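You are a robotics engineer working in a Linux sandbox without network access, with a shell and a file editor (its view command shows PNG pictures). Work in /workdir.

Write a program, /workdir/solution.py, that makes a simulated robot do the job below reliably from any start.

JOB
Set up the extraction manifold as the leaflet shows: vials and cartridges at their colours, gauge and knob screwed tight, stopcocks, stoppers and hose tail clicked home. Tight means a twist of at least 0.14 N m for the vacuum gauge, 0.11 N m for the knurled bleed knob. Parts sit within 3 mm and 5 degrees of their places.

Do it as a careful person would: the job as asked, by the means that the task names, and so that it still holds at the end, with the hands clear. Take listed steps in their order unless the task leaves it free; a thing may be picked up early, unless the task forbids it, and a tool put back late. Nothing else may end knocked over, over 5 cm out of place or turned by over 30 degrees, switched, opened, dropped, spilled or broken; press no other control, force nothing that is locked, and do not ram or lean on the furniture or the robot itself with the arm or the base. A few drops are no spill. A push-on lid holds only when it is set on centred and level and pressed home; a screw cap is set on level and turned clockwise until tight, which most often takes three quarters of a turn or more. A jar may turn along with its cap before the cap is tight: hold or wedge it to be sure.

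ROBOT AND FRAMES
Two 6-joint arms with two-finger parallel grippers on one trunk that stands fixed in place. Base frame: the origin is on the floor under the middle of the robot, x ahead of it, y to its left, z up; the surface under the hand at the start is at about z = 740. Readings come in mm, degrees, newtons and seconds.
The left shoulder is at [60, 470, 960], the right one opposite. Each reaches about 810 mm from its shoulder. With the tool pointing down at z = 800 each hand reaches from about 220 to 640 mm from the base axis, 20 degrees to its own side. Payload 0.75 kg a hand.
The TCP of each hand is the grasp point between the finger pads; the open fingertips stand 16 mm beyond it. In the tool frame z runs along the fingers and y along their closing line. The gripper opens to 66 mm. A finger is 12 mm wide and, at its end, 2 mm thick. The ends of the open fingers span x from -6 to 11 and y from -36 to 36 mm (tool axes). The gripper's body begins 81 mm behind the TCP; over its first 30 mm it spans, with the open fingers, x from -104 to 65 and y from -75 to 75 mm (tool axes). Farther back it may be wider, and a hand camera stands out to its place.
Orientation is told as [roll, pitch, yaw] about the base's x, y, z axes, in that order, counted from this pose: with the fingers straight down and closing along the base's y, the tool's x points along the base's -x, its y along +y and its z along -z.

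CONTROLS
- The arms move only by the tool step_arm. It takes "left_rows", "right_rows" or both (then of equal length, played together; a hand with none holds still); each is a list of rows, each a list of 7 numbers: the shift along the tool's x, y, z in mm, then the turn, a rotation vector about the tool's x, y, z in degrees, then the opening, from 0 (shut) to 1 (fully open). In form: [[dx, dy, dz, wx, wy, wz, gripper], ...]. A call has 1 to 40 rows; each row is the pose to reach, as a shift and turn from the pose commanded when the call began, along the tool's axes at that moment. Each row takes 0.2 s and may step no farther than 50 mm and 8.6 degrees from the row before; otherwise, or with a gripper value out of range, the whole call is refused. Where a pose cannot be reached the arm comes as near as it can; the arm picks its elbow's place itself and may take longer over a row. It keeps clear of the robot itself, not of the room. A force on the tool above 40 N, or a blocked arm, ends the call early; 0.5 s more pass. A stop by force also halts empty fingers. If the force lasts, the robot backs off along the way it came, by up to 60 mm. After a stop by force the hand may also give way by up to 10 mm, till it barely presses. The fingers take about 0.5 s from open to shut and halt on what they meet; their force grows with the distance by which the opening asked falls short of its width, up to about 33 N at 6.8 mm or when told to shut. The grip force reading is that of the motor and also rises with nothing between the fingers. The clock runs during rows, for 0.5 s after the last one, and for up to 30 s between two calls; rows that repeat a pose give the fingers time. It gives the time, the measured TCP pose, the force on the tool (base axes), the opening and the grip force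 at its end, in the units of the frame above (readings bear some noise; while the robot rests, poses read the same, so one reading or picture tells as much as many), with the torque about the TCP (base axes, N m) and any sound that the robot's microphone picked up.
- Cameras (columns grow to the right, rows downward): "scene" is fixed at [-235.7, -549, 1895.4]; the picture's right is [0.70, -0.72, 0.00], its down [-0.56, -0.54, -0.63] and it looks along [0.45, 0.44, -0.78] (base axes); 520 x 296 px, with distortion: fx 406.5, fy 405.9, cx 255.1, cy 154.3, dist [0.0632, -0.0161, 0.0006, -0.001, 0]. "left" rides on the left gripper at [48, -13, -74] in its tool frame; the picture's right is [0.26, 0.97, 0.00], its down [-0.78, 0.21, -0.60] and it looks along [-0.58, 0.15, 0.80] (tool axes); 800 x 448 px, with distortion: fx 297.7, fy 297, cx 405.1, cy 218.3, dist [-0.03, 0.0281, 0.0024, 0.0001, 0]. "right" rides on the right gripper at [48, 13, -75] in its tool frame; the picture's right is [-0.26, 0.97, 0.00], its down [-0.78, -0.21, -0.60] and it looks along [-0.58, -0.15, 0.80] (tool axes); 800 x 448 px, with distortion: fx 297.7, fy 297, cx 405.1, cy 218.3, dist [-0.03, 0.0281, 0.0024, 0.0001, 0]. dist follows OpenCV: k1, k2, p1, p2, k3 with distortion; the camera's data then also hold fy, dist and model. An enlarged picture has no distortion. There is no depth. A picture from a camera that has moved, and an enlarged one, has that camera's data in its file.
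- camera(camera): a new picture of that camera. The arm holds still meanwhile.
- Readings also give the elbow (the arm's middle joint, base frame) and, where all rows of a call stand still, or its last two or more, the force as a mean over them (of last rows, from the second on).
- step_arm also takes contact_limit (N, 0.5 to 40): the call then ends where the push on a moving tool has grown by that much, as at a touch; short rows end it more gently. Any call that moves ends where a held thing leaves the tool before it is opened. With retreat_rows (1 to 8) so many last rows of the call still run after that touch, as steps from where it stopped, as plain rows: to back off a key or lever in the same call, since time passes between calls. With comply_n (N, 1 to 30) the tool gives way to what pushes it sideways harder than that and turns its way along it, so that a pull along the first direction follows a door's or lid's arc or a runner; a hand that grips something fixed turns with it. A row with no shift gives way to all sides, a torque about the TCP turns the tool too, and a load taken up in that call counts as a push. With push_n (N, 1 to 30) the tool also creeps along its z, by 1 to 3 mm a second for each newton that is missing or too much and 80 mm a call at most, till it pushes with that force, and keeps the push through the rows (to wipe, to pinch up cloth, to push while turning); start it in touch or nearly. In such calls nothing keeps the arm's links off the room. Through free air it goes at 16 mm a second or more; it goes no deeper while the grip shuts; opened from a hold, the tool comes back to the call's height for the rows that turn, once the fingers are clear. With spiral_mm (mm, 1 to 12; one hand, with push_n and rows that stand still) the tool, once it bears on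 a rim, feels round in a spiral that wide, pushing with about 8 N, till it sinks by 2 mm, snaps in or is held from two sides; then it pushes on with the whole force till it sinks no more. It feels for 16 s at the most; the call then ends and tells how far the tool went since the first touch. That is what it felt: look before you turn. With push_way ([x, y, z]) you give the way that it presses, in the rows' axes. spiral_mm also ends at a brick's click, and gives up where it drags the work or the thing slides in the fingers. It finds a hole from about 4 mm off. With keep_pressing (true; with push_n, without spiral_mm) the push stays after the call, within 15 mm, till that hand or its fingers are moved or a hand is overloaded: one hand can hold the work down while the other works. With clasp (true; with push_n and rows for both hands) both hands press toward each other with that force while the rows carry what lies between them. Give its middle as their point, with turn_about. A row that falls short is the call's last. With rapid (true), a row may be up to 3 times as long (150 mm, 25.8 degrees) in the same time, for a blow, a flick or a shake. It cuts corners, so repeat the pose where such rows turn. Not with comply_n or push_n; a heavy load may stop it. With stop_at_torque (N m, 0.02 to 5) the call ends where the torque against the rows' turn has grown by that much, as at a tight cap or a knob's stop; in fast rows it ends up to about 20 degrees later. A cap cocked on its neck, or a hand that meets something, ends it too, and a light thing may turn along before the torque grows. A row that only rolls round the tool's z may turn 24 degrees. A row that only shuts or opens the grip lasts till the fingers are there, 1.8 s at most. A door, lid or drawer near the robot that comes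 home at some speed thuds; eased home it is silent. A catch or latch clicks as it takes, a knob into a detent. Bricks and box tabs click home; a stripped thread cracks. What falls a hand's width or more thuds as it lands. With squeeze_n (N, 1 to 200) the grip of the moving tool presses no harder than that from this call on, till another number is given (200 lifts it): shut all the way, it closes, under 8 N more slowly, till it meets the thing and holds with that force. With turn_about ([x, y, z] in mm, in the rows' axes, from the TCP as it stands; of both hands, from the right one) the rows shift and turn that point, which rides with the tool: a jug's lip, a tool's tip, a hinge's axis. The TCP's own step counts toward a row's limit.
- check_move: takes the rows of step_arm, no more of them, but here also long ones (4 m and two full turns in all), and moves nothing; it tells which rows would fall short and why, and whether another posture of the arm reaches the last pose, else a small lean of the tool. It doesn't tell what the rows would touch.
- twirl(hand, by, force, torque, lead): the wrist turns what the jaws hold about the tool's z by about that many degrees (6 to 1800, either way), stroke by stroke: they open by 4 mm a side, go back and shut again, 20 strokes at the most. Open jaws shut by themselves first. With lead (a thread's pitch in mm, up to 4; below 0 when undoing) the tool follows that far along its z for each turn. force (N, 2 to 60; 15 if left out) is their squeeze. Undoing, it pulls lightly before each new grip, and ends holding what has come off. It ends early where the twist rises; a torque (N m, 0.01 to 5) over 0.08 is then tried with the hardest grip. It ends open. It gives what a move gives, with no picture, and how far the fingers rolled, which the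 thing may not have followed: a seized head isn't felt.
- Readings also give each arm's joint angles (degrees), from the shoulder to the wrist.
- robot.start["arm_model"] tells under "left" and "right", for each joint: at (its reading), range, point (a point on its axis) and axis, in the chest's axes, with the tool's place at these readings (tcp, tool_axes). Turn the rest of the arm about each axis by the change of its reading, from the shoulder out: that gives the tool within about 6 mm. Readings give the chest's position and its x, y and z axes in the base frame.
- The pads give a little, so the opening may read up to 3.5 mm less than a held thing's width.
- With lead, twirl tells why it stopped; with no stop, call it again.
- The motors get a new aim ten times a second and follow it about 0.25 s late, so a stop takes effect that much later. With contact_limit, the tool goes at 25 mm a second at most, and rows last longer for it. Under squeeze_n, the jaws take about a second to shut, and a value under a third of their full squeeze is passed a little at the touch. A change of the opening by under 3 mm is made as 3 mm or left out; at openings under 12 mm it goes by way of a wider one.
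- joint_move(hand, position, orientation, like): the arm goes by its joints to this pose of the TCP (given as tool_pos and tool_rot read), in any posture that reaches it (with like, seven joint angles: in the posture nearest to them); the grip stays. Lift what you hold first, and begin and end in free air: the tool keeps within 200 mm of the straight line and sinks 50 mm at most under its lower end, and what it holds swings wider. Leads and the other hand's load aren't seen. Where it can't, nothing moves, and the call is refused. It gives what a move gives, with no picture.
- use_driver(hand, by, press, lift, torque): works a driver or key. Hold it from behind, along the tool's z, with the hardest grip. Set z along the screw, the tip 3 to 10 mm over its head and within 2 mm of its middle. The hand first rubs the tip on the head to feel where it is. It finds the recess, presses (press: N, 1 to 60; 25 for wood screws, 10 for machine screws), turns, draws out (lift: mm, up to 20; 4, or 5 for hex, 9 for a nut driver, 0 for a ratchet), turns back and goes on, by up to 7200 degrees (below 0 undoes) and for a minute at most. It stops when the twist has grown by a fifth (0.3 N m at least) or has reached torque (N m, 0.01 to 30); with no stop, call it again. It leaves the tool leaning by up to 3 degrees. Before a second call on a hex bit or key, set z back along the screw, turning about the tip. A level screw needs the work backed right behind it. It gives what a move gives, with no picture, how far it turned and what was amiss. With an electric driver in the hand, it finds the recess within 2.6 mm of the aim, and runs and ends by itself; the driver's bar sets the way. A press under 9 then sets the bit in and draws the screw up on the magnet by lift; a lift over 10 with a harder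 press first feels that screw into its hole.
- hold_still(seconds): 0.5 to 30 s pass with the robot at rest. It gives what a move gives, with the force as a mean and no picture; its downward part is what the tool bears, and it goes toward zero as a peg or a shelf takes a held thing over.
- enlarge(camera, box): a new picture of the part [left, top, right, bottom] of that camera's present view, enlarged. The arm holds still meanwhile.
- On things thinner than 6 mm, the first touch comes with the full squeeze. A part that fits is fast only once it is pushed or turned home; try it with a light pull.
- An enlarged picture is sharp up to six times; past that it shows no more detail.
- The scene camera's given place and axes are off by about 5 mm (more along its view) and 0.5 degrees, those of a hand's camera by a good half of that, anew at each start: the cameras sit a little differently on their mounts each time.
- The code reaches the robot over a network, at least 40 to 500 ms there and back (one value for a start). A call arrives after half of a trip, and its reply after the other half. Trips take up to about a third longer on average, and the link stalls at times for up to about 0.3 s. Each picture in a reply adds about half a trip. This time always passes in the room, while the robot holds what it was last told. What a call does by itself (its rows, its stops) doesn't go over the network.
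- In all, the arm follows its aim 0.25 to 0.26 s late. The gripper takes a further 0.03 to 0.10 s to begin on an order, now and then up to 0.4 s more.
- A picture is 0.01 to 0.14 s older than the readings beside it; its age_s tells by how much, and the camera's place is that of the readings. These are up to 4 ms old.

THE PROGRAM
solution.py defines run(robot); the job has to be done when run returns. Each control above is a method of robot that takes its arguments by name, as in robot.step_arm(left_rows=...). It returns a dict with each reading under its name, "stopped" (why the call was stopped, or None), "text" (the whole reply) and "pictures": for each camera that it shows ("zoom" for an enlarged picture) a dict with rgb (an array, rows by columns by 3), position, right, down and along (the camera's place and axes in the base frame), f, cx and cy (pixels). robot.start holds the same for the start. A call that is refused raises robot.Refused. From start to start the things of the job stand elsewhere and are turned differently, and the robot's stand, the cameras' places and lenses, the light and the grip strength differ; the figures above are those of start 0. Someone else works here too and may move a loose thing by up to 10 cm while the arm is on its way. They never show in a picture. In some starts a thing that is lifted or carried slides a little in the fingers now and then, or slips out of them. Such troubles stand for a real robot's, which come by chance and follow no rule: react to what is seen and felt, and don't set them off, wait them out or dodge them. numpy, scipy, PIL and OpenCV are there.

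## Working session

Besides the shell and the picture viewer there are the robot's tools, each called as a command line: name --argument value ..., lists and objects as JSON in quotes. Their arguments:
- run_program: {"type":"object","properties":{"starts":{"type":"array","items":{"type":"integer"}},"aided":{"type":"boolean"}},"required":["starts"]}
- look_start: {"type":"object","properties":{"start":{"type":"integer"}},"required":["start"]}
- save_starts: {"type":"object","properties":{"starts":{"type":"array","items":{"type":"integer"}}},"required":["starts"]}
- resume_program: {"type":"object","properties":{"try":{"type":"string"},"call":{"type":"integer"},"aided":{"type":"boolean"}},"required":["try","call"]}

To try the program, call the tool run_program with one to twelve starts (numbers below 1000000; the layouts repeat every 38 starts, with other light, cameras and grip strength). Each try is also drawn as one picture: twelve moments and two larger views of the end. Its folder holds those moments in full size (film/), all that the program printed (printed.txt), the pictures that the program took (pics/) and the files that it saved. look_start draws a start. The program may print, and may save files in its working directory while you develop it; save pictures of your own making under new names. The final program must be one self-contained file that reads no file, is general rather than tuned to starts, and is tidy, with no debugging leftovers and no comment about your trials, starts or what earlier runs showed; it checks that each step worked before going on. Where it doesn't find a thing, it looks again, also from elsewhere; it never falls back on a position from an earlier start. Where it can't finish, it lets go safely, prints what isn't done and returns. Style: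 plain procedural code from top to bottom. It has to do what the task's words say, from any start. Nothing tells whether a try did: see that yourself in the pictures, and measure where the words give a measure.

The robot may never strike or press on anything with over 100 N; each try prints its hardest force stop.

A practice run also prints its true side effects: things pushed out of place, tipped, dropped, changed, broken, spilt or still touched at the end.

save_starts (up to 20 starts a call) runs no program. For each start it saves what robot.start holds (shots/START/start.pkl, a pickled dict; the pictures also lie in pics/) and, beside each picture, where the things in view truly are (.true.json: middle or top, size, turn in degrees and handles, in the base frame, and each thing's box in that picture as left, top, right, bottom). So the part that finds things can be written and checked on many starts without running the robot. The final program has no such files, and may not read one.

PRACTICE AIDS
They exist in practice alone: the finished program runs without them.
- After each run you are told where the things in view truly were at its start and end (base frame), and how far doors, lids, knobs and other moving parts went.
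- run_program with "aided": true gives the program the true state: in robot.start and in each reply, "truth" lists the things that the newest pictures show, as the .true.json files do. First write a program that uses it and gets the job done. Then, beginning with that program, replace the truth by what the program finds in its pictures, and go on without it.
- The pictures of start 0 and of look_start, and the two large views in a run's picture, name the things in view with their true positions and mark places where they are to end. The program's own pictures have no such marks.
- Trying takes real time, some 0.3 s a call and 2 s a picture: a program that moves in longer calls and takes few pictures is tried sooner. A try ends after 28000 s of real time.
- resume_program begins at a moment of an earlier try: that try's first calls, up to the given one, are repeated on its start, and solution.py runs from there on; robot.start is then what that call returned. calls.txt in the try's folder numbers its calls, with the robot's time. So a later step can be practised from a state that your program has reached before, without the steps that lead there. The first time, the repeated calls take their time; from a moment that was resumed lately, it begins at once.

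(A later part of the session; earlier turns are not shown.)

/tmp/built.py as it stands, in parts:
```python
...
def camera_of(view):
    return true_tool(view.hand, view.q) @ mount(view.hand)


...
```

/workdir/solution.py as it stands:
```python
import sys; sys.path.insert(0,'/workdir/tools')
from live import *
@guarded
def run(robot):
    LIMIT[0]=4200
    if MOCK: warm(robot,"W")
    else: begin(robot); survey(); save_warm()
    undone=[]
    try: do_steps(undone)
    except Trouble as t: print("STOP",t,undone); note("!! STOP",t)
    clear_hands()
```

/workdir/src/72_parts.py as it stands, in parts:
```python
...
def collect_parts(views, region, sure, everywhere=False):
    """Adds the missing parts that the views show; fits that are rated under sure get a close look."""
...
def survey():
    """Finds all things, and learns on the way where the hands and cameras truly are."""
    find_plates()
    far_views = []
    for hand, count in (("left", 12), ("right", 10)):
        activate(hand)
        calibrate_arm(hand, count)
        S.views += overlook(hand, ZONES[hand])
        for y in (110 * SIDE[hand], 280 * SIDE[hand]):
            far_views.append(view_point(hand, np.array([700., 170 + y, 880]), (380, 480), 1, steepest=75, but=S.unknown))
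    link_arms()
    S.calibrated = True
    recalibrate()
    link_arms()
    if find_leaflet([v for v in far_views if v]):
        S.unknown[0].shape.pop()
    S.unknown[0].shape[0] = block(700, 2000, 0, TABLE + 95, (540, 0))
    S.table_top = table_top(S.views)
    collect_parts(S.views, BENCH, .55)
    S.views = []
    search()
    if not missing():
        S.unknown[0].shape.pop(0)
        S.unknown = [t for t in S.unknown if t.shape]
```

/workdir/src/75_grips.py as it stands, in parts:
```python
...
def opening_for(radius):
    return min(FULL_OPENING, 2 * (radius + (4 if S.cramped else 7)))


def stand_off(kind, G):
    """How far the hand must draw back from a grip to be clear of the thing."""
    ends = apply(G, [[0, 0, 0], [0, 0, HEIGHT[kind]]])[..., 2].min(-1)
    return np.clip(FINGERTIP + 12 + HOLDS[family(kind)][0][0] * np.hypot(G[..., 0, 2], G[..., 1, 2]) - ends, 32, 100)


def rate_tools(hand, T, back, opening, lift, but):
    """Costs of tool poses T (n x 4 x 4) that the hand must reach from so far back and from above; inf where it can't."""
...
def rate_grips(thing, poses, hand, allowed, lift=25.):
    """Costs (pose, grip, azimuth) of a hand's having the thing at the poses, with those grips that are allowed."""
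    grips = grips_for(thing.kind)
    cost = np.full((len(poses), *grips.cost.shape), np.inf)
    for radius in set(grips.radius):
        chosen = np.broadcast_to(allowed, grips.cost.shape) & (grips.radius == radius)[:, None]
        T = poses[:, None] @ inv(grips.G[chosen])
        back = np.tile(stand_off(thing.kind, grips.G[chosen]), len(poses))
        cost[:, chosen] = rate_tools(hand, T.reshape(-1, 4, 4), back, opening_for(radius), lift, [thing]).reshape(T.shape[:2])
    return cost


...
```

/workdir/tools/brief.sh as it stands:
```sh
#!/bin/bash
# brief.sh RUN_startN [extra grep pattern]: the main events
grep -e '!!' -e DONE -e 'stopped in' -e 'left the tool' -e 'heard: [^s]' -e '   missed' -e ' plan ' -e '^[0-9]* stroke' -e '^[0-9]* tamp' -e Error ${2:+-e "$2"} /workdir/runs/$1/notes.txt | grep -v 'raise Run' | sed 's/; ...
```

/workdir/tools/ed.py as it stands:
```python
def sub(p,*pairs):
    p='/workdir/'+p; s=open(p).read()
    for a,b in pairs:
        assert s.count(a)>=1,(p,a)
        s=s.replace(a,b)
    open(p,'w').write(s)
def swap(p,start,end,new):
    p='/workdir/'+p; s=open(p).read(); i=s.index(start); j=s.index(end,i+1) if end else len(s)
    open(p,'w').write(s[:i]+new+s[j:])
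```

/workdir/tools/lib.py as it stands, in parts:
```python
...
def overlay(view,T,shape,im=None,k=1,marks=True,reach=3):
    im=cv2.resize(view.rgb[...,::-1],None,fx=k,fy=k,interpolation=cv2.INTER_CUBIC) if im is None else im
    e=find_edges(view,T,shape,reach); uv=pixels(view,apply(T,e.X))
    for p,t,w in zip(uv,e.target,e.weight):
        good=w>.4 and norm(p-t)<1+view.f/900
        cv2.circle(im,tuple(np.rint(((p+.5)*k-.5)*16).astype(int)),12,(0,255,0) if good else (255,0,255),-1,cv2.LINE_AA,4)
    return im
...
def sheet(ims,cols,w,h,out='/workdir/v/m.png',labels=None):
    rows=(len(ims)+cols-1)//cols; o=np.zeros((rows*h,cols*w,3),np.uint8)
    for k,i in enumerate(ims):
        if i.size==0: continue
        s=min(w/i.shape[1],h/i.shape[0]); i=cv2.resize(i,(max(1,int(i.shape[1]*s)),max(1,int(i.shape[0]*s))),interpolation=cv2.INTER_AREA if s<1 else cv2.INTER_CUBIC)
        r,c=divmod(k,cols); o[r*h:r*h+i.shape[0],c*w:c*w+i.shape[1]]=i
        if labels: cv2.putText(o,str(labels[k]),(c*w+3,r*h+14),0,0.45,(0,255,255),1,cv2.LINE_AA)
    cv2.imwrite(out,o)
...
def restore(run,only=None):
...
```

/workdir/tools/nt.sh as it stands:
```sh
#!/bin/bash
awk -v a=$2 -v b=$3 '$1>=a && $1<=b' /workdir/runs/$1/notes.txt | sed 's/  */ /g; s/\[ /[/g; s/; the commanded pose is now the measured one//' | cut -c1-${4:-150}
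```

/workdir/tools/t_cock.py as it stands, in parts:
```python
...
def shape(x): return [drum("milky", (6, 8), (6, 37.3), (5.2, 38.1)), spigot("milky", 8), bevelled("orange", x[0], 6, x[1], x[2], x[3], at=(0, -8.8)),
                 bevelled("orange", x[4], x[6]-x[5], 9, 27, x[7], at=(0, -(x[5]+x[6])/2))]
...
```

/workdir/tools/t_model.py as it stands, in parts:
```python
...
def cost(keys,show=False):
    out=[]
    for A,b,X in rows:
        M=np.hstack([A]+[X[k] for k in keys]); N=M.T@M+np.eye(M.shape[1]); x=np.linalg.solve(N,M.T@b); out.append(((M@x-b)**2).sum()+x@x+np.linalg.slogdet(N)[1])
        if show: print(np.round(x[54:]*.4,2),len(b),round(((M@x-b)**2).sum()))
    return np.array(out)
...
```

```bash
cd /workdir && cat src/65_room.py; sed -n 1,94p src/60_move.py
```

```text
# ------------------------------------------------------------------ keeping clear

FAR, TIP_BALLS = 60., 64
HAND_BODY = np.array([*[(x, y, -97, 17) for x in (-14, 18) for y in range(-60, 61, 20)],
                      *[(x, y, z, 19) for x in (-45, -68, -91) for y in (-10, 10) for z in (-100, -130)],
                      (48, -13, -82, 17), (48, 13, -82, 17), (30, 0, -110, 22),
                      (0, 0, -130, 42), (0, 0, -165, 42), (0, 0, -200, 38)], float)
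STAND = Record(T=np.eye(4), shape=[block(600, 1400, 0, 835, (-115, 0)),
                                   *[block(300, 200, 835, 915, (10, y)) for y in (-470, 470)],
                                   *[drum(None, (70, 915), (70, 1000), at=(60, y)) for y in (-470, 470)]])
WALL = Record(T=np.eye(4), shape=[block(200, 3000, 0, 1300, (980, 0))])


@lru_cache(64)
def hand_balls(width):
    """Balls (x, y, z, radius) that cover the gripper, in the tool's frame."""
    balls = []
    for z in (16.5, 11, 4, -4, -13, -24, -36, -46, -57, -68, -79):
        x0, x1, y0, y1 = (np.interp(-z, [-16.5, 38, 46, 57, 68, 80], sizes) for sizes in (
            [-2.7, -21.3, -24, -26, -28, -28], [7.2, 18, 26, 34, 28, 26], [0, 5, 6, 6, 6, 6], [1.7, 25.7, 28, 31, 33, 33]))
        section = lattice(x1 - x0, y1 - y0, 3 if z > -10 else 4, 2, ((x0 + x1) / 2, (width + y0 + y1) / 2))
        balls += [(x, side * y, z, 0) for x, y in section for side in (-1, 1)]
    return np.vstack([balls, HAND_BODY])


def thing_balls(thing):
    """Balls that cover a thing, in its own frame."""
    balls = []
    for p in thing.shape:
        if p.solid and p.round:
            radius = min(p.half[0], p.half[2] + 3)
            rim = CIRCLE[::6] * (p.half[0] - radius) if p.half[0] > radius + 1 else np.zeros((1, 2))
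            balls += [(*(p.middle[:2] + at), z, radius) for at in rim for z in np.linspace(p.low, p.high, 2 + int(p.half[2] / 8))]
        elif p.solid:
            outline = lattice(*2 * p.half[:2], *(2 + p.half[:2] // 8).astype(int), p.middle[:2], rim=True)
            balls += [(*at, z, 0) for at in outline for z in (p.low, p.high)]
    return np.array(balls)


def distance_to(thing, X):
    """Signed distance from points (n x 3) to a thing."""
    X = apply(inv(thing.T), X).astype(np.float32)
    least = np.full(len(X), 1e3, np.float32)
    for p in thing.shape:
        if p.solid:
            x, y, z = abs(X - p.middle.astype(np.float32)).T
            if p.round:
                flat = np.hypot(x, y) - p.half[0]
            else:
                x, y = x - p.half[0], y - p.half[1]
                flat = np.hypot(x.clip(0), y.clip(0)) + np.maximum(x, y).clip(None, 0)
            z = z - p.half[2]
            least = np.minimum(least, np.hypot(flat.clip(0), z.clip(0)) + np.maximum(flat, z).clip(None, 0))
    return least


def bounds(thing):
    least, most = np.min([p.least for p in thing.shape], 0), np.max([p.most for p in thing.shape], 0)
    middle, half = apply(thing.T, (least + most) / 2), abs(thing.T[:3, :3]) @ (most - least) / 2
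    return middle - half, middle + half


def clearance(X, radii, things, floor=TABLE):
    """For each set of balls (n x m x 3), its least distance from the things and the table, up to FAR."""
    radii = np.broadcast_to(np.float32(radii), X.shape[1])
    X = np.ascontiguousarray(np.moveaxis(X, 2, 0), np.float32)
    lowest, highest = (X - radii).min(2).T, (X + radii).max(2).T
    least = np.minimum(lowest[:, 2] - floor, FAR)
    for thing in things:
        low, high = np.float32(bounds(thing))
        sets = np.flatnonzero(np.maximum(low - highest, lowest - high).max(1) < least)
        Y = X[:, sets]
        apart = (abs(Y - (low + high)[:, None, None] / 2) - (high - low)[:, None, None] / 2).max(0) - radii
        near = apart < least[sets, None]
        if near.any():
            apart[~near] = FAR
            apart[near] = distance_to(thing, Y[:, near].T) - radii[near.nonzero()[1]]
            least[sets] = np.minimum(least[sets], apart.min(1))
    return least


def obstacles(*but):
    held = [h.thing for h in S.held.values() if h]
    return [t for t in [STAND, WALL, *S.unknown, *S.things] if not any(t is b for b in [*but, *held])]


def arm_balls(hand, q, width=None, laden=True):
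    """Balls that cover the forearm, the hand and what it holds: their middles (n x m x 3) and radii."""
    balls = hand_balls(S.width[hand] if width is None else width)
    held = S.held[hand]
    if held and laden:
        own = thing_balls(held.thing)
        balls = np.vstack([balls, np.c_[apply(held.grip, own[:, :3]), own[:, 3]]])
    points, _, T = chain(hand, q + joint_errors(hand, q))
    share = np.linspace(0, .85, 6)[:, None]
    forearm = points[:, 2:3] * (1 - share) + points[:, 3:4] * share
    return np.concatenate([apply(T, balls[:, :3]), forearm], 1), np.r_[balls[:, 3], np.full(6, 36.)]


def room_at(hand, q, but=(), width=None, laden=True, split=False):
    """How much room the arm has at each of the joint angles q (n x 6); if split, the fingertips and the rest."""
    X, radii = arm_balls(hand, q, width, laden)
    things = obstacles(*but)
    tips, room = clearance(X[:, :TIP_BALLS], 0, things), clearance(X[:, TIP_BALLS:], radii[TIP_BALLS:], things)
    X, radii = X[:, ::4], radii[::4]
    points = chain(hand, q)[0]
    upper, offset = (points[:, 2] - points[:, 1])[:, None], X[:, :-2] - points[:, 1:2]
    share = np.clip(dot(offset, upper) / dot(upper, upper), 0, 1)[..., None]
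    room = np.minimum(room, (norm(offset - share * upper) - radii[:-2]).min(1) - 45)
    Y, others = arm_balls(OTHER[hand], S.q[OTHER[hand]][None])
    Y, others = Y[0, ::5], others[::5]
    if not split and (np.maximum(Y.min(0) - X.max((0, 1)), X.min((0, 1)) - Y.max(0)) < 200).all():
        apart = np.sqrt(np.maximum(dot(X, X)[..., None] + dot(Y, Y) - 2 * X @ Y.T, 0)) - radii[:, None] - others
        room = np.minimum(room, apart.min((1, 2)) - 40)
    return (tips, room) if split else np.minimum(tips, room)


def raised(hand, q, height):
    """Joint angles with the tool up to so much higher, drawn in toward the shoulder where it must be."""
    T = forward(hand, q)
    inward = unit((SHOULDER[hand] - T[:3, 3]) * [1, 1, 0])
    for up, back in ((1, 0), (1, .3), (1, .6), (.6, .6), (.3, .6)):
        higher = backward(hand, shift(*height * (up * EZ + back * inward)) @ T)
        if leeway(higher) > 0:
            return higher
    return q


def find_way(hand, goal, width, margin=22.):
    """Waypoints through free air from where the arm is to the goal."""
    start = S.q[hand]
    ends = room_at(hand, np.array([start, goal]), width=width)
    tips = true_tool(hand, np.array([start, goal]))[:, :3, 3]
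    cruising = TABLE + (0 if S.held[hand] else 130)  # an empty hand passes over all that may have been moved

    def free(a, b):
        q = np.linspace(a, b, 3 + int(abs(b - a) @ [20, 20, 16, 9, 9, 5]))
        path = true_tool(hand, q)[:, None, :3, 3]
        if (path[:, 0, 2] < np.minimum(cruising, (tips[:, 2] - 20 + norm((path - tips)[..., :2])).min(1))).any():
            return False
        return (room_at(hand, q, width=width) >= np.minimum(margin, (ends - 2.5 + .2 * norm(path - tips)).min(1))).all()

    if free(start, goal):
        return [goal]
    for height in (50, 110, 180, 260):
        first, last = raised(hand, start, height), raised(hand, goal, height)
        for way in ([start, first, goal], [start, last, goal], [start, first, last, goal]):
            if all(free(a, b) for a, b in zip(way[:-1], way[1:])):
                return way[1:]
    trees = [[[start]], [[goal]]]
    for turn_number in range(400):
        tree, other = trees[turn_number % 2], trees[1 - turn_number % 2]
        lure = np.clip((start + goal) / 2 + S.random.normal(size=6) * [.5, .5, .4, .5, .5, .9] - [0, .3, 0, 0, 0, 0], JOINT_LOW, JOINT_HIGH)
        branch = min(tree, key=lambda b: norm(b[-1] - lure))
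        step = branch[-1] + (lure - branch[-1]) * min(1, S.random.uniform(.15, .8) / norm(lure - branch[-1]))
        if free(branch[-1], step):
            tree.append(branch + [step])
            meeting = min(other, key=lambda b: norm(b[-1] - step))
            if free(step, meeting[-1]):
                way = tree[-1] + meeting[::-1]
                return (way[::-1] if turn_number % 2 else way)[1:]
    raise Trouble(f"no free way for the {hand} arm")


def travel(hand, goal, opening=None, **pace):
    if leeway(goal) < -3 * DEG:
        raise Trouble(f"out of the {hand} arm's reach")
    resync(hand)
    reply = follow(hand, np.array(find_way(hand, goal, max(S.width[hand], opening or 0))), opening=opening, **pace)
    if reply["stopped"]:
        raise Trouble(f"the {hand} arm was stopped on its way: {reply['stopped']}")


# ------------------------------------------------------------------ driving the arms

JOINT_LOW = np.array([-100, -95, 10, -165, 16, -168]) * DEG
JOINT_HIGH = np.array([100, 64, 170, 165, 120, 168]) * DEG
SAG = np.array([0, -.2, -.1, -.7, -.27, -1]) * DEG          # per N m of weight
FRICTION = np.array([.17, .55, .15, .12, .22, .18]) * DEG   # how far a joint trails its aim
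LOAD_FRICTION = np.array([0, .09, .1, 0, 0, 0]) * DEG
GIVE = np.array([.35, .32, .11, 1., .35, 2.]) * DEG         # per N m that the tool exerts


def call(control, **arguments):
    try:
        reply = getattr(S.robot, control)(**arguments)
    except S.robot.Refused as refusal:
        raise Trouble(f"{control} was refused: {refusal}")
    take_readings(reply)
    S.heard += str(reply.get("heard") or "")
    for hand, held in S.held.items():
        if held:
            held.thing.T = tool(hand) @ held.grip
    return reply


def take_readings(reply):
    for hand in HANDS:
        S.q[hand], S.width[hand] = joint_reading(reply, hand), float(reply[hand + "_width"])


def tool(hand):
    return true_tool(hand, S.q[hand])


def joints_for(hand, T):
    """What the joints must read for the tool to be truly at T; NaN where out of reach."""
    q = backward(hand, T)
    return q - joint_errors(hand, q - S.errors[hand][:6])


def leeway(q):
    """How far (radians) the joints are from their limits and from a stretched elbow; below 0 if out of reach."""
    return np.nan_to_num(np.minimum(q - JOINT_LOW, JOINT_HIGH - q).min(-1), nan=-1.)


def lag(hand, q):
    """By how much the aim leads each joint against its weight, and by how much more to make it move."""
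    torque, load = weight_torque(hand, q), S.load[hand] * 9.81 * down_torque(hand, q)
    trim = S.trim[hand]
    return SAG * torque - GIVE * load + trim.mean(0), FRICTION + LOAD_FRICTION * abs(torque + load) + (trim[1] - trim[0]) / 2


def down_torque(hand, q, point=np.zeros(3)):
    """The joints' torques (N m) for one newton downward at a point of the tool."""
    points, axes, T = chain(hand, q)
    return .001 * np.cross(apply(T, point)[..., None, :] - points, axes)[..., 2]


def rows_for(hand, aims):
    """The rows of one call for as many of the aims as fit into it, and the aim of each row."""
    origin, last, played, rows = forward(hand, S.aim[hand]), S.aim[hand], [], [np.zeros(6)]
    for aim in aims:
        step = (gap(origin, forward(hand, aim)) - rows[-1]) / [49, 49, 49, 8.4 * DEG, 8.4 * DEG, 8.4 * DEG]
        parts = np.linspace(last, aim, 2 + int(max(norm(step[:3]), norm(step[3:])) * 1.02))[1:]
        if played and (len(rows) + len(parts) > 41 or norm(rows[-1][3:]) > 110 * DEG):
            break
        rows += list(gap(origin, forward(hand, parts)))
        played.append(len(parts))
        last = aim
    return np.array(rows[1:]) / [1, 1, 1, DEG, DEG, DEG], played


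def send(hand, aims, openings=None, **options):
    """Plays aims for the joints, as a rule one a row, in as many calls as it takes."""
    openings = np.broadcast_to(S.opening[hand] if openings is None else openings, len(aims))
    while True:
        rows, played = rows_for(hand, aims)
        done = len(played)
        rows = np.c_[rows, np.repeat(np.clip(openings[:done] / FULL_OPENING, 0, 1), played)]
        reply = call("step_arm", **{hand + "_rows": rows.round(4).tolist()}, **options)
        S.aim[hand], S.opening[hand] = aims[done - 1], float(openings[done - 1])
        if "out of reach" in reply["text"]:
            reply["stopped"] = reply["stopped"] or "out of reach"
        if reply["stopped"]:
            S.aim[hand], S.adrift[hand] = S.q[hand] + lag(hand, S.q[hand])[0], True
        aims, openings = aims[done:], openings[done:]
        if reply["stopped"] or len(aims) == 0:
            return reply


def in_steps(hand, waypoints, stride, twist):
    """Joint angles along waypoints, so that no step is longer than stride (mm) or turns more than twist (degrees)."""
    dense = np.vstack([np.linspace(a, b, 24, endpoint=False) for a, b in zip(waypoints[:-1], waypoints[1:])] + [waypoints[-1]])
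    T = forward(hand, dense)
```

```bash
cd /workdir && python - <<'EOF'
import sys; sys.path.insert(0,'tools')
from ed import *
sub('src/75_grips.py',("""        T = poses[:, None] @ inv(grips.G[chosen])
        back = np.tile(stand_off(thing.kind, grips.G[chosen]), len(poses))
        cost[:, chosen] = rate_tools(hand, T.reshape(-1, 4, 4), back, opening_for(radius), lift, [thing]).reshape(T.shape[:2])
""","""        tools, back = inv(grips.G[chosen]), stand_off(thing.kind, grips.G[chosen])
        cost[:, chosen] = [rate_tools(hand, T @ tools, back, opening_for(radius), lift, [thing]) for T in poses]
"""))
sub('src/72_parts.py',("collect_parts(S.views, BENCH, .55)","collect_parts(S.views, BENCH, .66)"))
EOF
time python tools/mock.py 4; tail -3 /tmp/m_start4/notes.txt; rm -rf runs/0[01]*/views runs/0[01]*/pics runs/02[0-4]*/pics; (for i in $(seq 1 12); do sleep 120; top -b -n1 | head -16 | tail -14 | cut -c1-90; free -m | sed -n 2p; done > /tmp/top.log 2>&1 &)
```

```text
cpu 93 calls 926 MB 193
mock time 1861
1852   refit blue cartridge 0.00 0.17 96 [-0.21  8.64 -0.04] [-0.28 -0.18  1.02] [  0.    -0.     1.   899.18]
1852   off blue cartridge [ 0.    0.    0.   -0.    0.   44.79]
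1852 DONE blue cartridge
real	1m33.321s
user	1m31.688s
sys	0m1.567s
```

run_program --starts '[2,4,6,13,16,17]'

```text
start 2: the program ran to its end; ended at 1818 s after 890 calls; force stops 0; side effects: none; picture: runs/028_start2/film.png
truly, at the start (base frame, mm): glass manifold chamber middle [484.0, 82.0, 797.0], turned -112.0 degrees; vial carrier middle [285.0, 332.0, 788.0], turned -98.0 degrees; manifold cover middle [630.0, 462.0, 772.0], turned 167.0 degrees; red collection vial middle [518.0, 335.0, 786.0], turned -68.0 degrees; red extraction cartridge middle [608.0, -142.0, 782.0], turned -15.0 degrees; yellow collection vial middle [444.0, 568.0, 786.0], turned 79.0 degrees; yellow extraction cartridge middle [534.0, -410.0, 782.0], turned 90.0 degrees; green collection vial middle [424.0, 349.0, 786.0], turned -74.0 degrees; green extraction cartridge middle [552.0, -137.0, 782.0], turned -115.0 degrees; blue collection vial middle [409.0, 438.0, 786.0], turned 78.0 degrees; blue extraction cartridge middle [584.0, -193.0, 782.0], turned -150.0 degrees; stopcock middle [398.0, -153.0, 745.0], turned 91.0 degrees; stopcock middle [441.0, -233.0, 769.0], turned -90.0 degrees; stopcock middle [441.0, -277.0, 769.0], turned -90.0 degrees; stopcock middle [445.0, -423.0, 745.0], turned 163.0 degrees; port stopper middle [385.0, -189.0, 763.0], turned -90.0 degrees
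truly, at the end (base frame, mm): glass manifold chamber middle [450.0, 90.0, 797.0], turned -122.0 degrees; vial carrier middle [479.0, 137.0, 796.0], turned -122.0 degrees; manifold cover middle [478.0, 136.0, 863.0], turned -122.0 degrees; red extraction cartridge middle [608.0, -142.0, 782.0], turned -15.0 degrees; yellow extraction cartridge middle [534.0, -410.0, 782.0], turned 90.0 degrees; green extraction cartridge middle [552.0, -137.0, 782.0], turned -115.0 degrees; blue collection vial middle [434.0, 68.0, 798.0], turned 38.0 degrees; blue extraction cartridge middle [584.0, -193.0, 782.0], turned -150.0 degrees; stopcock middle [398.0, -153.0, 745.0], turned 91.0 degrees; stopcock middle [430.0, 67.0, 890.0], turned -119.0 degrees; stopcock middle [454.0, 105.0, 890.0], turned -122.0 degrees; stopcock middle [519.0, 210.0, 890.0], turned -124.0 degrees; port stopper middle [542.0, 170.0, 884.0], turned -159.0 degrees; port stopper middle [476.0, 65.0, 884.0], turned 58.0 degrees; vacuum gauge middle [407.0, -32.0, 799.0], turned 6.0 degrees; knurled bleed knob middle [366.0, 15.0, 792.0], turned 102.0 degrees
STOP no grip for the stopcock ['stopcock', 'red cartridge', 'yellow cartridge', 'green cartridge', 'blue cartridge']
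cpu 160 calls 890 MB 520

start 4: the program ran to its end; ended at 1401 s after 614 calls; force stops 0; side effects: none; picture: runs/028_start4/film.png
truly, at the start (base frame, mm): glass manifold chamber middle [455.0, 171.0, 797.0], turned 97.0 degrees; vial carrier middle [271.0, 500.0, 788.0], turned -85.0 degrees; manifold cover middle [642.0, 546.0, 772.0], turned 13.0 degrees; red collection vial middle [423.0, 508.0, 786.0], turned -165.0 degrees; red extraction cartridge middle [505.0, -133.0, 790.0], turned -90.0 degrees; yellow collection vial middle [411.0, 678.0, 786.0], turned 178.0 degrees; yellow extraction cartridge middle [638.0, -208.0, 782.0], turned -132.0 degrees; green collection vial middle [460.0, 436.0, 786.0], turned 110.0 degrees; green extraction cartridge middle [482.0, -41.0, 782.0], turned 76.0 degrees; blue collection vial middle [447.0, 620.0, 786.0], turned 93.0 degrees; blue extraction cartridge middle [505.0, -177.0, 790.0], turned -90.0 degrees; stopcock middle [336.0, 28.0, 745.0], turned 161.0 degrees; stopcock middle [441.0, -133.0, 769.0], turned -90.0 degrees; stopcock middle [441.0, -177.0, 769.0], turned -90.0 degrees; stopcock middle [441.0, -221.0, 769.0], turned -90.0 degrees; port stopper middle [385.0, -89.0, 763.0], turned -90.0 degrees
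truly, at the end (base frame, mm): glass manifold chamber middle [436.0, 171.0, 797.0], turned 99.0 degrees; vial carrier middle [460.0, 121.0, 834.0], turned 99.0 degrees; manifold cover middle [642.0, 546.0, 772.0], turned 13.0 degrees; red collection vial middle [423.0, 508.0, 786.0], turned -165.0 degrees; red extraction cartridge middle [505.0, -134.0, 790.0], turned -90.0 degrees; yellow collection vial middle [411.0, 678.0, 786.0], turned 178.0 degrees; yellow extraction cartridge middle [638.0, -208.0, 782.0], turned -132.0 degrees; green collection vial middle [460.0, 436.0, 786.0], turned 110.0 degrees; green extraction cartridge middle [482.0, -41.0, 782.0], turned 76.0 degrees; blue collection vial middle [447.0, 620.0, 786.0], turned 93.0 degrees; blue extraction cartridge middle [505.0, -178.0, 790.0], turned -90.0 degrees; stopcock middle [336.0, 28.0, 745.0], turned 161.0 degrees; stopcock middle [441.0, -134.0, 769.0], turned -90.0 degrees; stopcock middle [441.0, -178.0, 769.0], turned -90.0 degrees; port stopper middle [385.0, -90.0, 763.0], turned -90.0 degrees; port stopper middle [385.0, -134.0, 763.0], turned -90.0 degrees
STOP the carrier is nowhere to be seen ['carrier', 'red vial', 'yellow vial', 'green vial', 'blue vial', 'cover', 'stopper', 'stopper', 'stopcock', 'stopcock', 'stopcock', 'stopcock', 'red cartridge', 'yellow cartridge', 'green cartridge', 'blue cartridge']
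cpu 133 calls 614 MB 585

start 6: the program ran to its end; ended at 2463 s after 1244 calls; force stops 0; side effects: none; picture: runs/028_start6/film.png
truly, at the start (base frame, mm): glass manifold chamber middle [451.0, 72.0, 797.0], turned 153.0 degrees; vial carrier middle [280.0, 450.0, 788.0], turned -81.0 degrees; manifold cover middle [612.0, 487.0, 772.0], turned -143.0 degrees; red collection vial middle [407.0, 364.0, 786.0], turned 168.0 degrees; red extraction cartridge middle [445.0, -240.0, 790.0], turned -68.0 degrees; yellow collection vial middle [448.0, 539.0, 786.0], turned -137.0 degrees; yellow extraction cartridge middle [620.0, -225.0, 782.0], turned 88.0 degrees; green collection vial middle [431.0, 262.0, 786.0], turned -50.0 degrees; green extraction cartridge middle [564.0, -171.0, 782.0], turned 76.0 degrees; blue collection vial middle [378.0, 444.0, 786.0], turned -86.0 degrees; blue extraction cartridge middle [462.0, -281.0, 790.0], turned -68.0 degrees; stopcock middle [468.0, -114.0, 745.0], turned 11.0 degrees; stopcock middle [386.0, -264.0, 769.0], turned -68.0 degrees; stopcock middle [402.0, -305.0, 769.0], turned -68.0 degrees; stopcock middle [396.0, -404.0, 745.0], turned -157.0 degrees; port stopper middle [317.0, -244.0, 763.0], turned -68.0 degrees
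truly, at the end (base frame, mm): glass manifold chamber middle [440.0, 95.0, 797.0], turned 158.0 degrees; vial carrier middle [488.0, 76.0, 796.0], turned 158.0 degrees; manifold cover middle [490.0, 74.0, 863.0], turned 159.0 degrees; red extraction cartridge middle [568.0, 43.0, 942.0], turned 41.0 degrees; yellow extraction cartridge middle [527.0, 59.0, 942.0], turned 44.0 degrees; green extraction cartridge middle [453.0, 88.0, 942.0], turned 139.0 degrees; blue extraction cartridge middle [412.0, 105.0, 942.0], turned 173.0 degrees; stopcock middle [454.0, 92.0, 890.0], turned 156.0 degrees; stopcock middle [529.0, 63.0, 890.0], turned 157.0 degrees; stopcock middle [570.0, 47.0, 890.0], turned 159.0 degrees; stopcock middle [413.0, 108.0, 890.0], turned 161.0 degrees; port stopper middle [419.0, 63.0, 884.0], turned 65.0 degrees; port stopper middle [535.0, 18.0, 884.0], turned -132.0 degrees; vacuum gauge middle [312.0, 115.0, 799.0], turned -169.0 degrees; knurled bleed knob middle [351.0, 164.0, 792.0], turned 37.0 degrees; hose tail middle [308.0, 181.0, 799.0], turned -134.0 degrees
cpu 186 calls 1244 MB 516

start 13: the program ran to its end; ended at 672 s after 273 calls; force stops 0; side effects: none; picture: runs/028_start13/film.png
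truly, at the start (base frame, mm): glass manifold chamber middle [482.0, 265.0, 797.0], turned -91.0 degrees; vial carrier middle [304.0, 556.0, 788.0], turned -102.0 degrees; manifold cover middle [655.0, 662.0, 772.0], turned -67.0 degrees; red collection vial middle [484.0, 534.0, 786.0], turned 38.0 degrees; red extraction cartridge middle [548.0, -5.0, 782.0], turned 12.0 degrees; yellow collection vial middle [516.0, 594.0, 786.0], turned 105.0 degrees; yellow extraction cartridge middle [526.0, -215.0, 752.0], turned -172.0 degrees; green collection vial middle [354.0, 350.0, 786.0], turned -151.0 degrees; green extraction cartridge middle [505.0, 11.0, 790.0], turned -90.0 degrees; blue collection vial middle [492.0, 649.0, 786.0], turned -39.0 degrees; blue extraction cartridge middle [564.0, 51.0, 782.0], turned -92.0 degrees; stopcock middle [377.0, 127.0, 745.0], turned 87.0 degrees; stopcock middle [441.0, -33.0, 769.0], turned -90.0 degrees; stopcock middle [441.0, -77.0, 769.0], turned -90.0 degrees; stopcock middle [360.0, -186.0, 745.0], turned 46.0 degrees; port stopper middle [376.0, 76.0, 746.0], turned 41.0 degrees
truly, at the end (base frame, mm): glass manifold chamber middle [481.0, 265.0, 797.0], turned -91.0 degrees; vial carrier middle [304.0, 556.0, 788.0], turned -102.0 degrees; manifold cover middle [655.0, 662.0, 772.0], turned -67.0 degrees; red collection vial middle [484.0, 534.0, 786.0], turned 38.0 degrees; red extraction cartridge middle [548.0, -5.0, 782.0], turned 12.0 degrees; yellow collection vial middle [516.0, 594.0, 786.0], turned 105.0 degrees; yellow extraction cartridge middle [526.0, -215.0, 752.0], turned -172.0 degrees; green collection vial middle [354.0, 350.0, 786.0], turned -151.0 degrees; green extraction cartridge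 middle [505.0, 11.0, 790.0], turned -90.0 degrees; blue collection vial middle [492.0, 649.0, 786.0], turned -39.0 degrees; blue extraction cartridge middle [564.0, 51.0, 782.0], turned -92.0 degrees; stopcock middle [377.0, 127.0, 745.0], turned 87.0 degrees; stopcock middle [441.0, -33.0, 769.0], turned -90.0 degrees; stopcock middle [441.0, -77.0, 769.0], turned -90.0 degrees; stopcock middle [360.0, -186.0, 745.0], turned 46.0 degrees; port stopper middle [376.0, 76.0, 746.0], turned 41.0 degrees
STOP no grip for the gauge ['knob', 'gauge', 'carrier', 'red vial', 'yellow vial', 'green vial', 'blue vial', 'cover', 'stopper', 'stopper', 'stopcock', 'stopcock', 'stopcock', 'stopcock', 'red cartridge', 'yellow cartridge', 'green cartridge', 'blue cartridge']
cpu 112 calls 273 MB 516

start 16: the program ran to its end; ended at 2366 s after 1199 calls; force stops 0; side effects: none; picture: runs/028_start16/film.png
truly, at the start (base frame, mm): glass manifold chamber middle [391.0, 131.0, 797.0], turned -167.0 degrees; vial carrier middle [250.0, 460.0, 788.0], turned -90.0 degrees; manifold cover middle [507.0, 522.0, 772.0], turned -67.0 degrees; red collection vial middle [364.0, 317.0, 786.0], turned -91.0 degrees; red extraction cartridge middle [619.0, -71.0, 782.0], turned -39.0 degrees; yellow collection vial middle [248.0, 615.0, 786.0], turned 100.0 degrees; yellow extraction cartridge middle [532.0, -339.0, 782.0], turned -140.0 degrees; green collection vial middle [358.0, 367.0, 786.0], turned 175.0 degrees; green extraction cartridge middle [514.0, -50.0, 782.0], turned 147.0 degrees; blue collection vial middle [340.0, 540.0, 786.0], turned 104.0 degrees; blue extraction cartridge middle [515.0, -168.0, 782.0], turned 16.0 degrees; stopcock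 middle [498.0, -105.0, 745.0], turned -75.0 degrees; stopcock middle [391.0, -183.0, 769.0], turned -90.0 degrees; stopcock middle [391.0, -227.0, 769.0], turned -90.0 degrees; stopcock middle [342.0, -341.0, 745.0], turned -131.0 degrees; port stopper middle [335.0, -139.0, 763.0], turned -90.0 degrees
truly, at the end (base frame, mm): glass manifold chamber middle [390.0, 132.0, 797.0], turned -168.0 degrees; vial carrier middle [443.0, 144.0, 796.0], turned -168.0 degrees; manifold cover middle [443.0, 142.0, 863.0], turned -168.0 degrees; red extraction cartridge middle [526.0, 159.0, 942.0], turned 124.0 degrees; yellow extraction cartridge middle [482.0, 150.0, 942.0], turned 165.0 degrees; green extraction cartridge middle [404.0, 134.0, 942.0], turned -168.0 degrees; blue extraction cartridge middle [361.0, 125.0, 942.0], turned 87.0 degrees; stopcock middle [360.0, 129.0, 890.0], turned -169.0 degrees; stopcock middle [481.0, 154.0, 890.0], turned -167.0 degrees; stopcock middle [525.0, 163.0, 890.0], turned -167.0 degrees; stopcock middle [403.0, 138.0, 890.0], turned -169.0 degrees; port stopper middle [511.0, 119.0, 884.0], turned -48.0 degrees; port stopper middle [390.0, 94.0, 884.0], turned 40.0 degrees; vacuum gauge middle [272.0, 79.0, 799.0], turned 175.0 degrees; knurled bleed knob middle [277.0, 141.0, 792.0], turned 17.0 degrees; hose tail middle [232.0, 132.0, 799.0], turned -94.0 degrees
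cpu 179 calls 1199 MB 545

start 17: the program ran to its end; ended at 1119 s after 510 calls; force stops 1, the hardest at 48 N; side effects: none; picture: runs/028_start17/film.png
truly, at the start (base frame, mm): glass manifold chamber middle [482.0, 269.0, 797.0], turned -92.0 degrees; vial carrier middle [296.0, 537.0, 788.0], turned -79.0 degrees; manifold cover middle [590.0, 616.0, 772.0], turned -85.0 degrees; red collection vial middle [468.0, 598.0, 786.0], turned -157.0 degrees; red extraction cartridge middle [598.0, 39.0, 782.0], turned 44.0 degrees; yellow collection vial middle [360.0, 835.0, 786.0], turned 128.0 degrees; yellow extraction cartridge middle [611.0, -47.0, 782.0], turned 88.0 degrees; green collection vial middle [345.0, 376.0, 786.0], turned -159.0 degrees; green extraction cartridge middle [574.0, 163.0, 782.0], turned -89.0 degrees; blue collection vial middle [416.0, 576.0, 786.0], turned -98.0 degrees; blue extraction cartridge middle [505.0, -77.0, 790.0], turned -90.0 degrees; stopcock middle [441.0, 11.0, 769.0], turned -90.0 degrees; stopcock middle [441.0, -33.0, 769.0], turned -90.0 degrees; stopcock middle [441.0, -77.0, 769.0], turned -90.0 degrees; stopcock middle [583.0, -205.0, 745.0], turned -28.0 degrees; port stopper middle [382.0, 61.0, 746.0], turned 153.0 degrees
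truly, at the end (base frame, mm): glass manifold chamber middle [481.0, 269.0, 797.0], turned -93.0 degrees; vial carrier middle [292.0, 532.0, 785.0], turned -79.0 degrees; manifold cover middle [590.0, 616.0, 772.0], turned -85.0 degrees; red collection vial middle [468.0, 598.0, 786.0], turned -157.0 degrees; yellow collection vial middle [360.0, 835.0, 786.0], turned 128.0 degrees; green collection vial middle [345.0, 376.0, 786.0], turned -159.0 degrees; green extraction cartridge middle [574.0, 163.0, 782.0], turned -89.0 degrees; blue collection vial middle [416.0, 576.0, 786.0], turned -98.0 degrees; blue extraction cartridge middle [505.0, -77.0, 790.0], turned -90.0 degrees; stopcock middle [441.0, -33.0, 769.0], turned -90.0 degrees; stopcock middle [441.0, -77.0, 769.0], turned -90.0 degrees; stopcock middle [583.0, -205.0, 745.0], turned -28.0 degrees; vacuum gauge middle [504.0, 141.0, 799.0], turned -50.0 degrees; knurled bleed knob middle [445.0, 162.0, 792.0], turned 161.0 degrees
STOP the carrier is nowhere to be seen ['carrier', 'red vial', 'yellow vial', 'green vial', 'blue vial', 'cover', 'stopper', 'stopper', 'stopcock', 'stopcock', 'stopcock', 'stopcock', 'red cartridge', 'yellow cartridge', 'green cartridge', 'blue cartridge']
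cpu 123 calls 510 MB 516
```

```bash
cd /workdir; sed -n 1,30p /tmp/top.log | grep -v "^ *[0-9]* root.* 0.0  *0.[0-9] "; stat -c '%y %n' runs/028_start*/views/0.png runs/028_start*/log.pkl | cut -c12-19,36-; for s in 2 4 13 17; do echo "== $s"; tools/brief.sh 028_start$s | sed 's/plan //g' | grep -v '^ [0-9]* [a-z ]* tilt [-0-9]* h[0-9.]* total [0-9.]* ; ->'; done
```

```text
%Cpu(s): 47.5 us, 10.0 sy,  0.0 ni, 40.0 id,  0.0 wa,  0.0 hi,  0.0 si,  2.5 st 
MiB Mem :   3984.7 total,   2903.5 free,    669.0 used,    659.8 buff/cache     
MiB Swap:      0.0 total,      0.0 free,      0.0 used.   3315.8 avail Mem 

  PID USER      PR  NI    VIRT    RES    SHR S  %CPU  %MEM     TIME+ COMMAND
 9993 agent     20   0  443996 137632  52636 R  98.5   3.4   0:04.36 python3.13
  441 root      20   0   41724  24760   5548 S   4.9   0.6   5:48.87 python3.13
Mem:            3984         668        2903          13         659        3315
%Cpu(s):  4.4 us,  2.2 sy,  0.0 ni, 84.4 id,  2.2 wa,  0.0 hi,  0.0 si,  6.7 st 
MiB Mem :   3984.7 total,   2473.7 free,   1066.5 used,    692.2 buff/cache     
MiB Swap:      0.0 total,      0.0 free,      0.0 used.   2918.3 avail Mem 

  PID USER      PR  NI    VIRT    RES    SHR S  %CPU  %MEM     TIME+ COMMAND
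10010 agent     20   0   20036  16324   8748 S   4.8   0.4   0:00.71 python3.13
Mem:            3984        1066        2473          13         692        2918
20:13:38 runs/028_start13/views/0.png
20:13:34 runs/028_start16/views/0.png
20:13:38 runs/028_start17/views/0.png
20:14:19 runs/028_start2/views/0.png
20:13:38 runs/028_start4/views/0.png
20:14:12 runs/028_start6/views/0.png
20:29:00 runs/028_start13/log.pkl
21:05:31 runs/028_start16/log.pkl
20:38:37 runs/028_start17/log.pkl
20:54:05 runs/028_start2/log.pkl
20:43:37 runs/028_start4/log.pkl
21:07:21 runs/028_start6/log.pkl
== 2
 331 gauge right tilt 10 h23.40 total 2.22 ; 376 stroke gauge right 4.77 285 0; -> 526
 526 knob right tilt 10 h20 total 3.30 ; missed 4.10; 578 stroke knob right 9.25 90 20; -> 876
 1228 stopper right tilt 60 h18 total 17.35 ('lying', ([ 284., -139., 746.])); 1272 stopper left tilt 60 h18 total 8.85 ; -> 1322
 1340 stopcock right tilt 40 h34.50 total 4.93 ; 1405 tamp left 0 0.43; -> 1429
 1445 stopcock right tilt 40 h34.50 total 5.64 ; 1479 !! the stopcock does not sit in its place; 1498 stopcock left tilt 0 h29.80 total 2.88 ; -> 1540
 1555 stopcock right tilt -90 h34.50 total 44.03 ('lying', ([274., 48., 747.])); 1582 !! the stopcock sits badly in the fingers; 1604 stopcock left tilt -40 h29.80 total 14.80 (None, ([524., 212., 870.])); 1660 stopcock left tilt 0 h25.10 total 2.41 ; -> 1708
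 1720 !! no grip for the stopcock;********* 1808 !! STOP no grip for the stopcock;
== 4
 337 hose tail left tilt -90 h3.50 total 18.03 ('leaning', ([243., 35., 750.])); 412 hose tail left tilt -60 h11 total 8.83 ; -> 461
 461 knob left tilt 20 h20 total 3.67 ; missed 4.21; 518 stroke knob left 8.81 90 -20; -> 837
 837 gauge right tilt 0 h23.40 total 5.28 ('upright', ([298., -26., 740.])); 880 gauge left tilt 0 h23.40 total 2.31 ; 934 stroke gauge left 4.52 285 0; -> 1078
 1078 carrier left tilt 0 h71 total 1.70 ; missed 20.39; 1190 !! the carrier slipped out; 1221 !! the carrier is nowhere to be seen; 1223 carrier left tilt 0 h71 total 1.63 ; 1242 !! the carrier is not where it was; 1272 !! the carrier is nowhere to be seen; 1274 carrier left tilt 0 h76 total 2.27 ; 1284 !! the carrier is not where it was; 1312 !! the carrier is nowhere to be seen; 1314 carrier left tilt 0 h76 total 2.27 ; 1327 !! the carrier is not where it was; 1354 !! the carrier is nowhere to be seen; 1356 carrier left tilt 0 h76 total 2.48 ; 1366 !! the carrier is not where it was; 1392 !! the carrier is nowhere to be seen; 1392 !! STOP the carrier is nowhere to be seen;
== 13
 289 hose tail left tilt 100 h7.25 total 14.80 ('leaning', ([270., 114., 750.])); 327 !! the hose tail has not stayed where it was put; 338 hose tail left tilt -50 h7.25 total 7.53 ; -> 405
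 405 gauge left tilt 30 h28.20 total 2.95 ; 455 stroke gauge left 4.52 285 0; 517 !! the fingers missed the gauge; 559 !! no grip for the gauge;******** 658 !! STOP no grip for the gauge;
== 17
 318 gauge right tilt 20 h23.40 total 5.43 ('upright', ([300., 79., 740.])); 336 !! the gauge is not where it was; 355 gauge right tilt 30 h28.20 total 5.35 ('upright', ([319., 102., 740.])); 402 gauge left tilt 0 h23.40 total 2.20 ; 446 stroke gauge left 4.65 285 0; -> 582
 582 knob left tilt 10 h20 total 3.40 ; missed 4.53; 639 stroke knob left 8.89 105 -20; -> 908
 908 carrier left tilt 0 h71 total 1.63 ; 948 >> 418 the force on the tool passed its limit at 48 N (the readings are from after the stop); 948 !! the left hand was stopped: the force on the tool passed its limit at 48 N (the readings are from after the stop); 952 !! no free way for the left arm;* 1005 !! the carrier is nowhere to be seen; 1006 carrier left tilt 0 h71 total 1.63 ; 1016 !! the carrier is not where it was; 1037 !! the carrier is nowhere to be seen; 1039 carrier left tilt 0 h76 total 2.18 ; 1050 !! the carrier is not where it was; 1073 !! the carrier is nowhere to be seen; 1075 carrier left tilt 0 h76 total 2.27 ; 1088 !! the carrier is not where it was; 1109 !! the carrier is nowhere to be seen; 1109 !! STOP the carrier is nowhere to be seen;
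```

```bash
cd /workdir && tools/nt.sh 028_start4 1078 1192 130 | sed 's/ sd .*//' | head -48; echo; tools/nt.sh 028_start17 908 955 130 | sed 's/ sd .*//'
```

```text
1078 plate chamber 0.70 147 [0.38 -4.06 -1.48 0.3 -0.31 0.86]
1078 DONE gauge
1078 slide 0.00 0.00 0 None
1078 off carrier [407.38 111.38 -8.03 0.38 0.18 174.65]
1078 plan carrier left tilt 0 height 71.00 grip 0.63 take 1.04 total 1.70 direct 1.70 False
1083 plate chamber 0.59 116 [1.56 -2.04 0.85 -0.22 0.04 -0.44]
1092 plate carrier 0.85 318 [0.39 -0.22 0.11 -0.14 -0.19 0.01]
1097 arrive [0.75 -0.09 1.13]
1099 closed 17.70 of 18 8.00
1100 closed 17.20 of 18 29.00
1103 grip carrier 0 0.94 359 [-0.35 -0.06 0.22] [0.01 0. 0.02]
1103 turn 0.64
1112 grip carrier 0 0.80 359 [-0.17 -0.01 -0. ] [0. -0.05 -0.02]
1116 arrive [0.59 -1.19 0.19]
1118 arrive [-1.03 1.83 -2.67]
1120 arrive [0.69 0.37 0.27]
1122 sink 0 [4.46 0.24 107.14] [7.3, -4.8, 8.2] 17.20
1123 sink 0 [4.57 0.26 106.81] [3.6, -1.3, 7.1] 17.20
1125 sink 5 [4.9 -0.15 106.31] [1.6, 0.3, 7.8] 17.20
1126 sink 10 [4.94 2.57 100.97] [-4.0, 6.0, 7.5] 17.20
1131 grip carrier 0 0.11 362 [-3.44 -0.29 -0.45] [0.24 -2.48 0.05]
1131 plate chamber 0.54 133 [-0.73 -0.28 -0.29 0.16 0.07 1.13]
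1135 arrive [-32.34 -3.89 -45.18]
1138 arrive [-32.3 -3.83 -45.08]
1141 arrive [-32.05 -3.96 -44.74]
1144 arrive [-31.83 -4.08 -44.56]
1146 sink 0 [19.18 2.71 40.49] [9.8, -0.1, 8.8] 17.20
1147 sink 5 [19.05 2.82 40.58] [8.3, 3.0, 9.2] 17.20
1149 sink 10 [18.96 2.88 40.48] [7.1, 3.1, 13.8] 17.20
1152 arrive [-21.73 -0.09 -38.67]
1154 arrive [-21.72 -0.45 -38.07]
1157 arrive [-20.57 -0.46 -32.23]
1160 arrive [-20.35 -0.65 -31.86]
1162 sink 0 [17.44 2.06 29.95] [9.1, 1.4, 5.8] 14.60
1163 sink 5 [15.53 2.36 29.99] [10.8, -2.6, 7.3] 14.60
1165 sink 10 [15.5 2.42 29.9 ] [13.0, -4.1, 14.5] 14.60
1168 arrive [-16.5 -1.57 -26.38]
1170 arrive [-16.17 -1.4 -23.53]
1173 arrive [-14.58 -1.75 -21.17]
1175 arrive [-14.75 -2.25 -20.91]
1177 sink 0 [13.63 1.92 20.81] [14.4, -3.8, 10.7] 13.30
1179 sink 5 [13.16 2.28 20.78] [6.7, 1.2, 9.1] 13.30
1180 sink 10 [12.9 2.37 20.39] [14.6, -5.5, 15.7] 13.30
1181 missed 20.39 [4.57 0.26 -0.19]
1190 grip carrier 0 0.15 361 [13.97 -0.35 -4.95] [0.38 9.16 1.25]
1190 !! the carrier slipped out

908 plate chamber 0.67 102 [0.34 0.45 -1.37 0.01 0.14 0.04]
908 DONE knob
908 slide 0.00 0.00 0 None
908 off carrier [-206.55 -197.99 -7.07 -0.03 -0.17 12.93]
908 plan carrier left tilt 0 height 71.00 grip 0.63 take 0.98 total 1.63 direct 1.63 False
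914 plate chamber 0.74 123 [-0.19 0.36 0.25 0.05 -0.33 -1.3 ]
918 plate carrier 0.84 304 [0.42 0.23 -0.06 -0.05 -0.09 0. ]
923 arrive [0.07 -0.12 -0.59]
925 closed 17.50 of 18 9.50
926 closed 17.10 of 18 32.90
928 grip carrier 0 0.92 336 [-0.16 -0.25 -0.17] [0.12 -0.17 -0.3 ]
928 turn 0.66
932 grip carrier 0 0.84 336 [0.05 0. 0.02] [-0.02 0.06 0.01]
936 arrive [1.71 -0.19 1.14]
938 arrive [-0.78 -0.36 0.57]
940 sink 0 [0.83 -1.13 107.88] [1.9, -1.9, 6.3] 17.10
941 sink 5 [0.14 -0.34 105.38] [0.0, -0.2, 8.9] 17.10
943 sink 0 [0.52 -1.13 103.58] [3.5, -3.2, 9.3] 17.10
944 sink 5 [-0.43 -0.77 102.08] [-5.8, 2.7, 8.2] 17.10
948 >> 418 step_arm stopped in row 14 (left hand): the force on the tool passed its limit at 48 N (the readings are from after the
948 !! the left hand was stopped: stopped in row 14 (left hand): the force on the tool passed its limit at 48 N (the readings are 
952 turn 0.35
952 !! no free way for the left arm
```

```bash
cd /workdir && python tools/show.py c4 o 028_start4 t1090-1205 028_start17 t915-990
```

```text
(no output)
```

View /workdir/v/m.png

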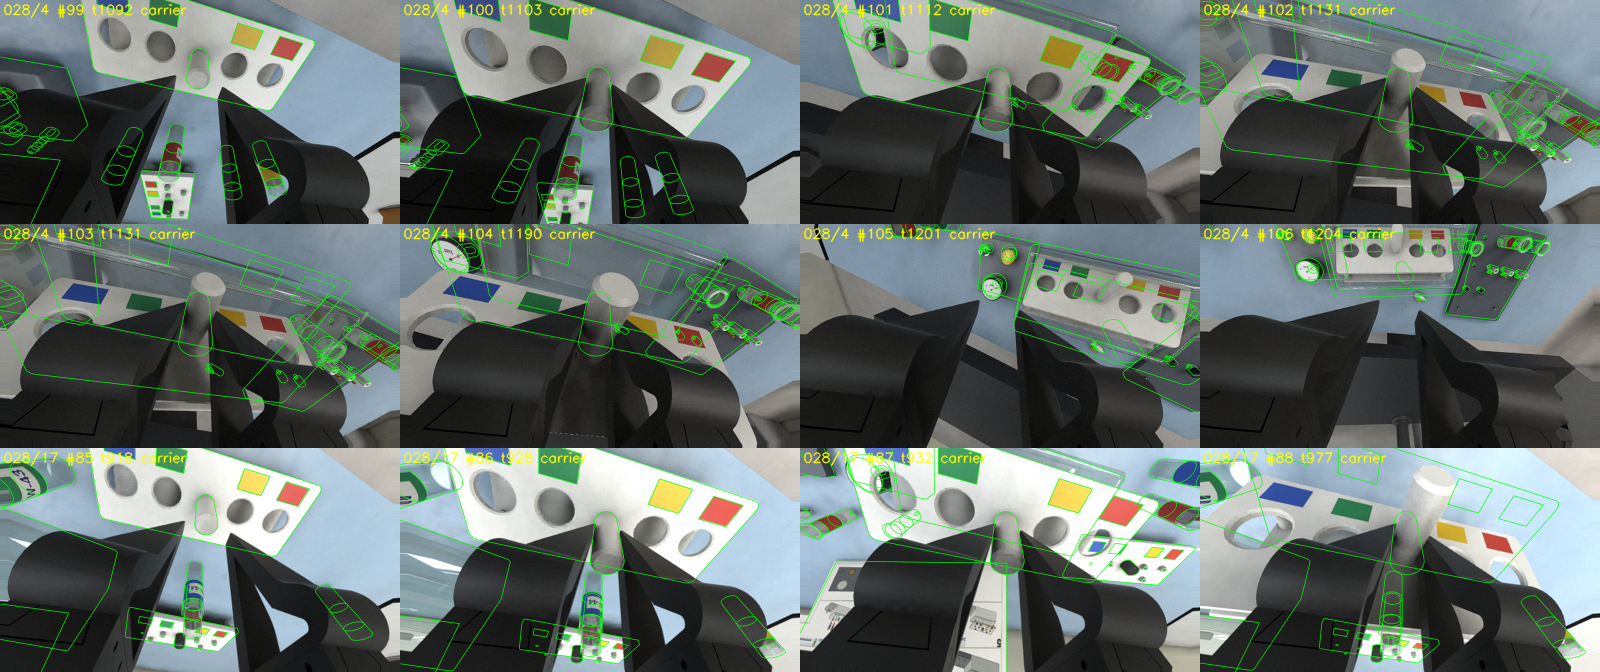

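```bash
cd /workdir && cat > tools/t_ch.py <<'EOF'
import sys; sys.path.insert(0,'/workdir/tools')
from lib import *
ims=[]
for run,ts in (('028_start4',(1078,1083)),('028_start17',(908,914))):
    D,V=restore(run,[]); ns=[v.n for v in V if any(abs(v.t-t)<.6 for t in ts)]; D,V=restore(run,ns)
    for n in ns:
        v=V[n]; T=[T for k,T in V[n+1].T.values() if k=='chamber'][0]
        ims.append(overlay(v,inv(camera_of(v))@T,SHAPES['chamber']))
sheet(ims,2,800,448)
EOF
python tools/t_ch.py
```

```text
(no output)
```

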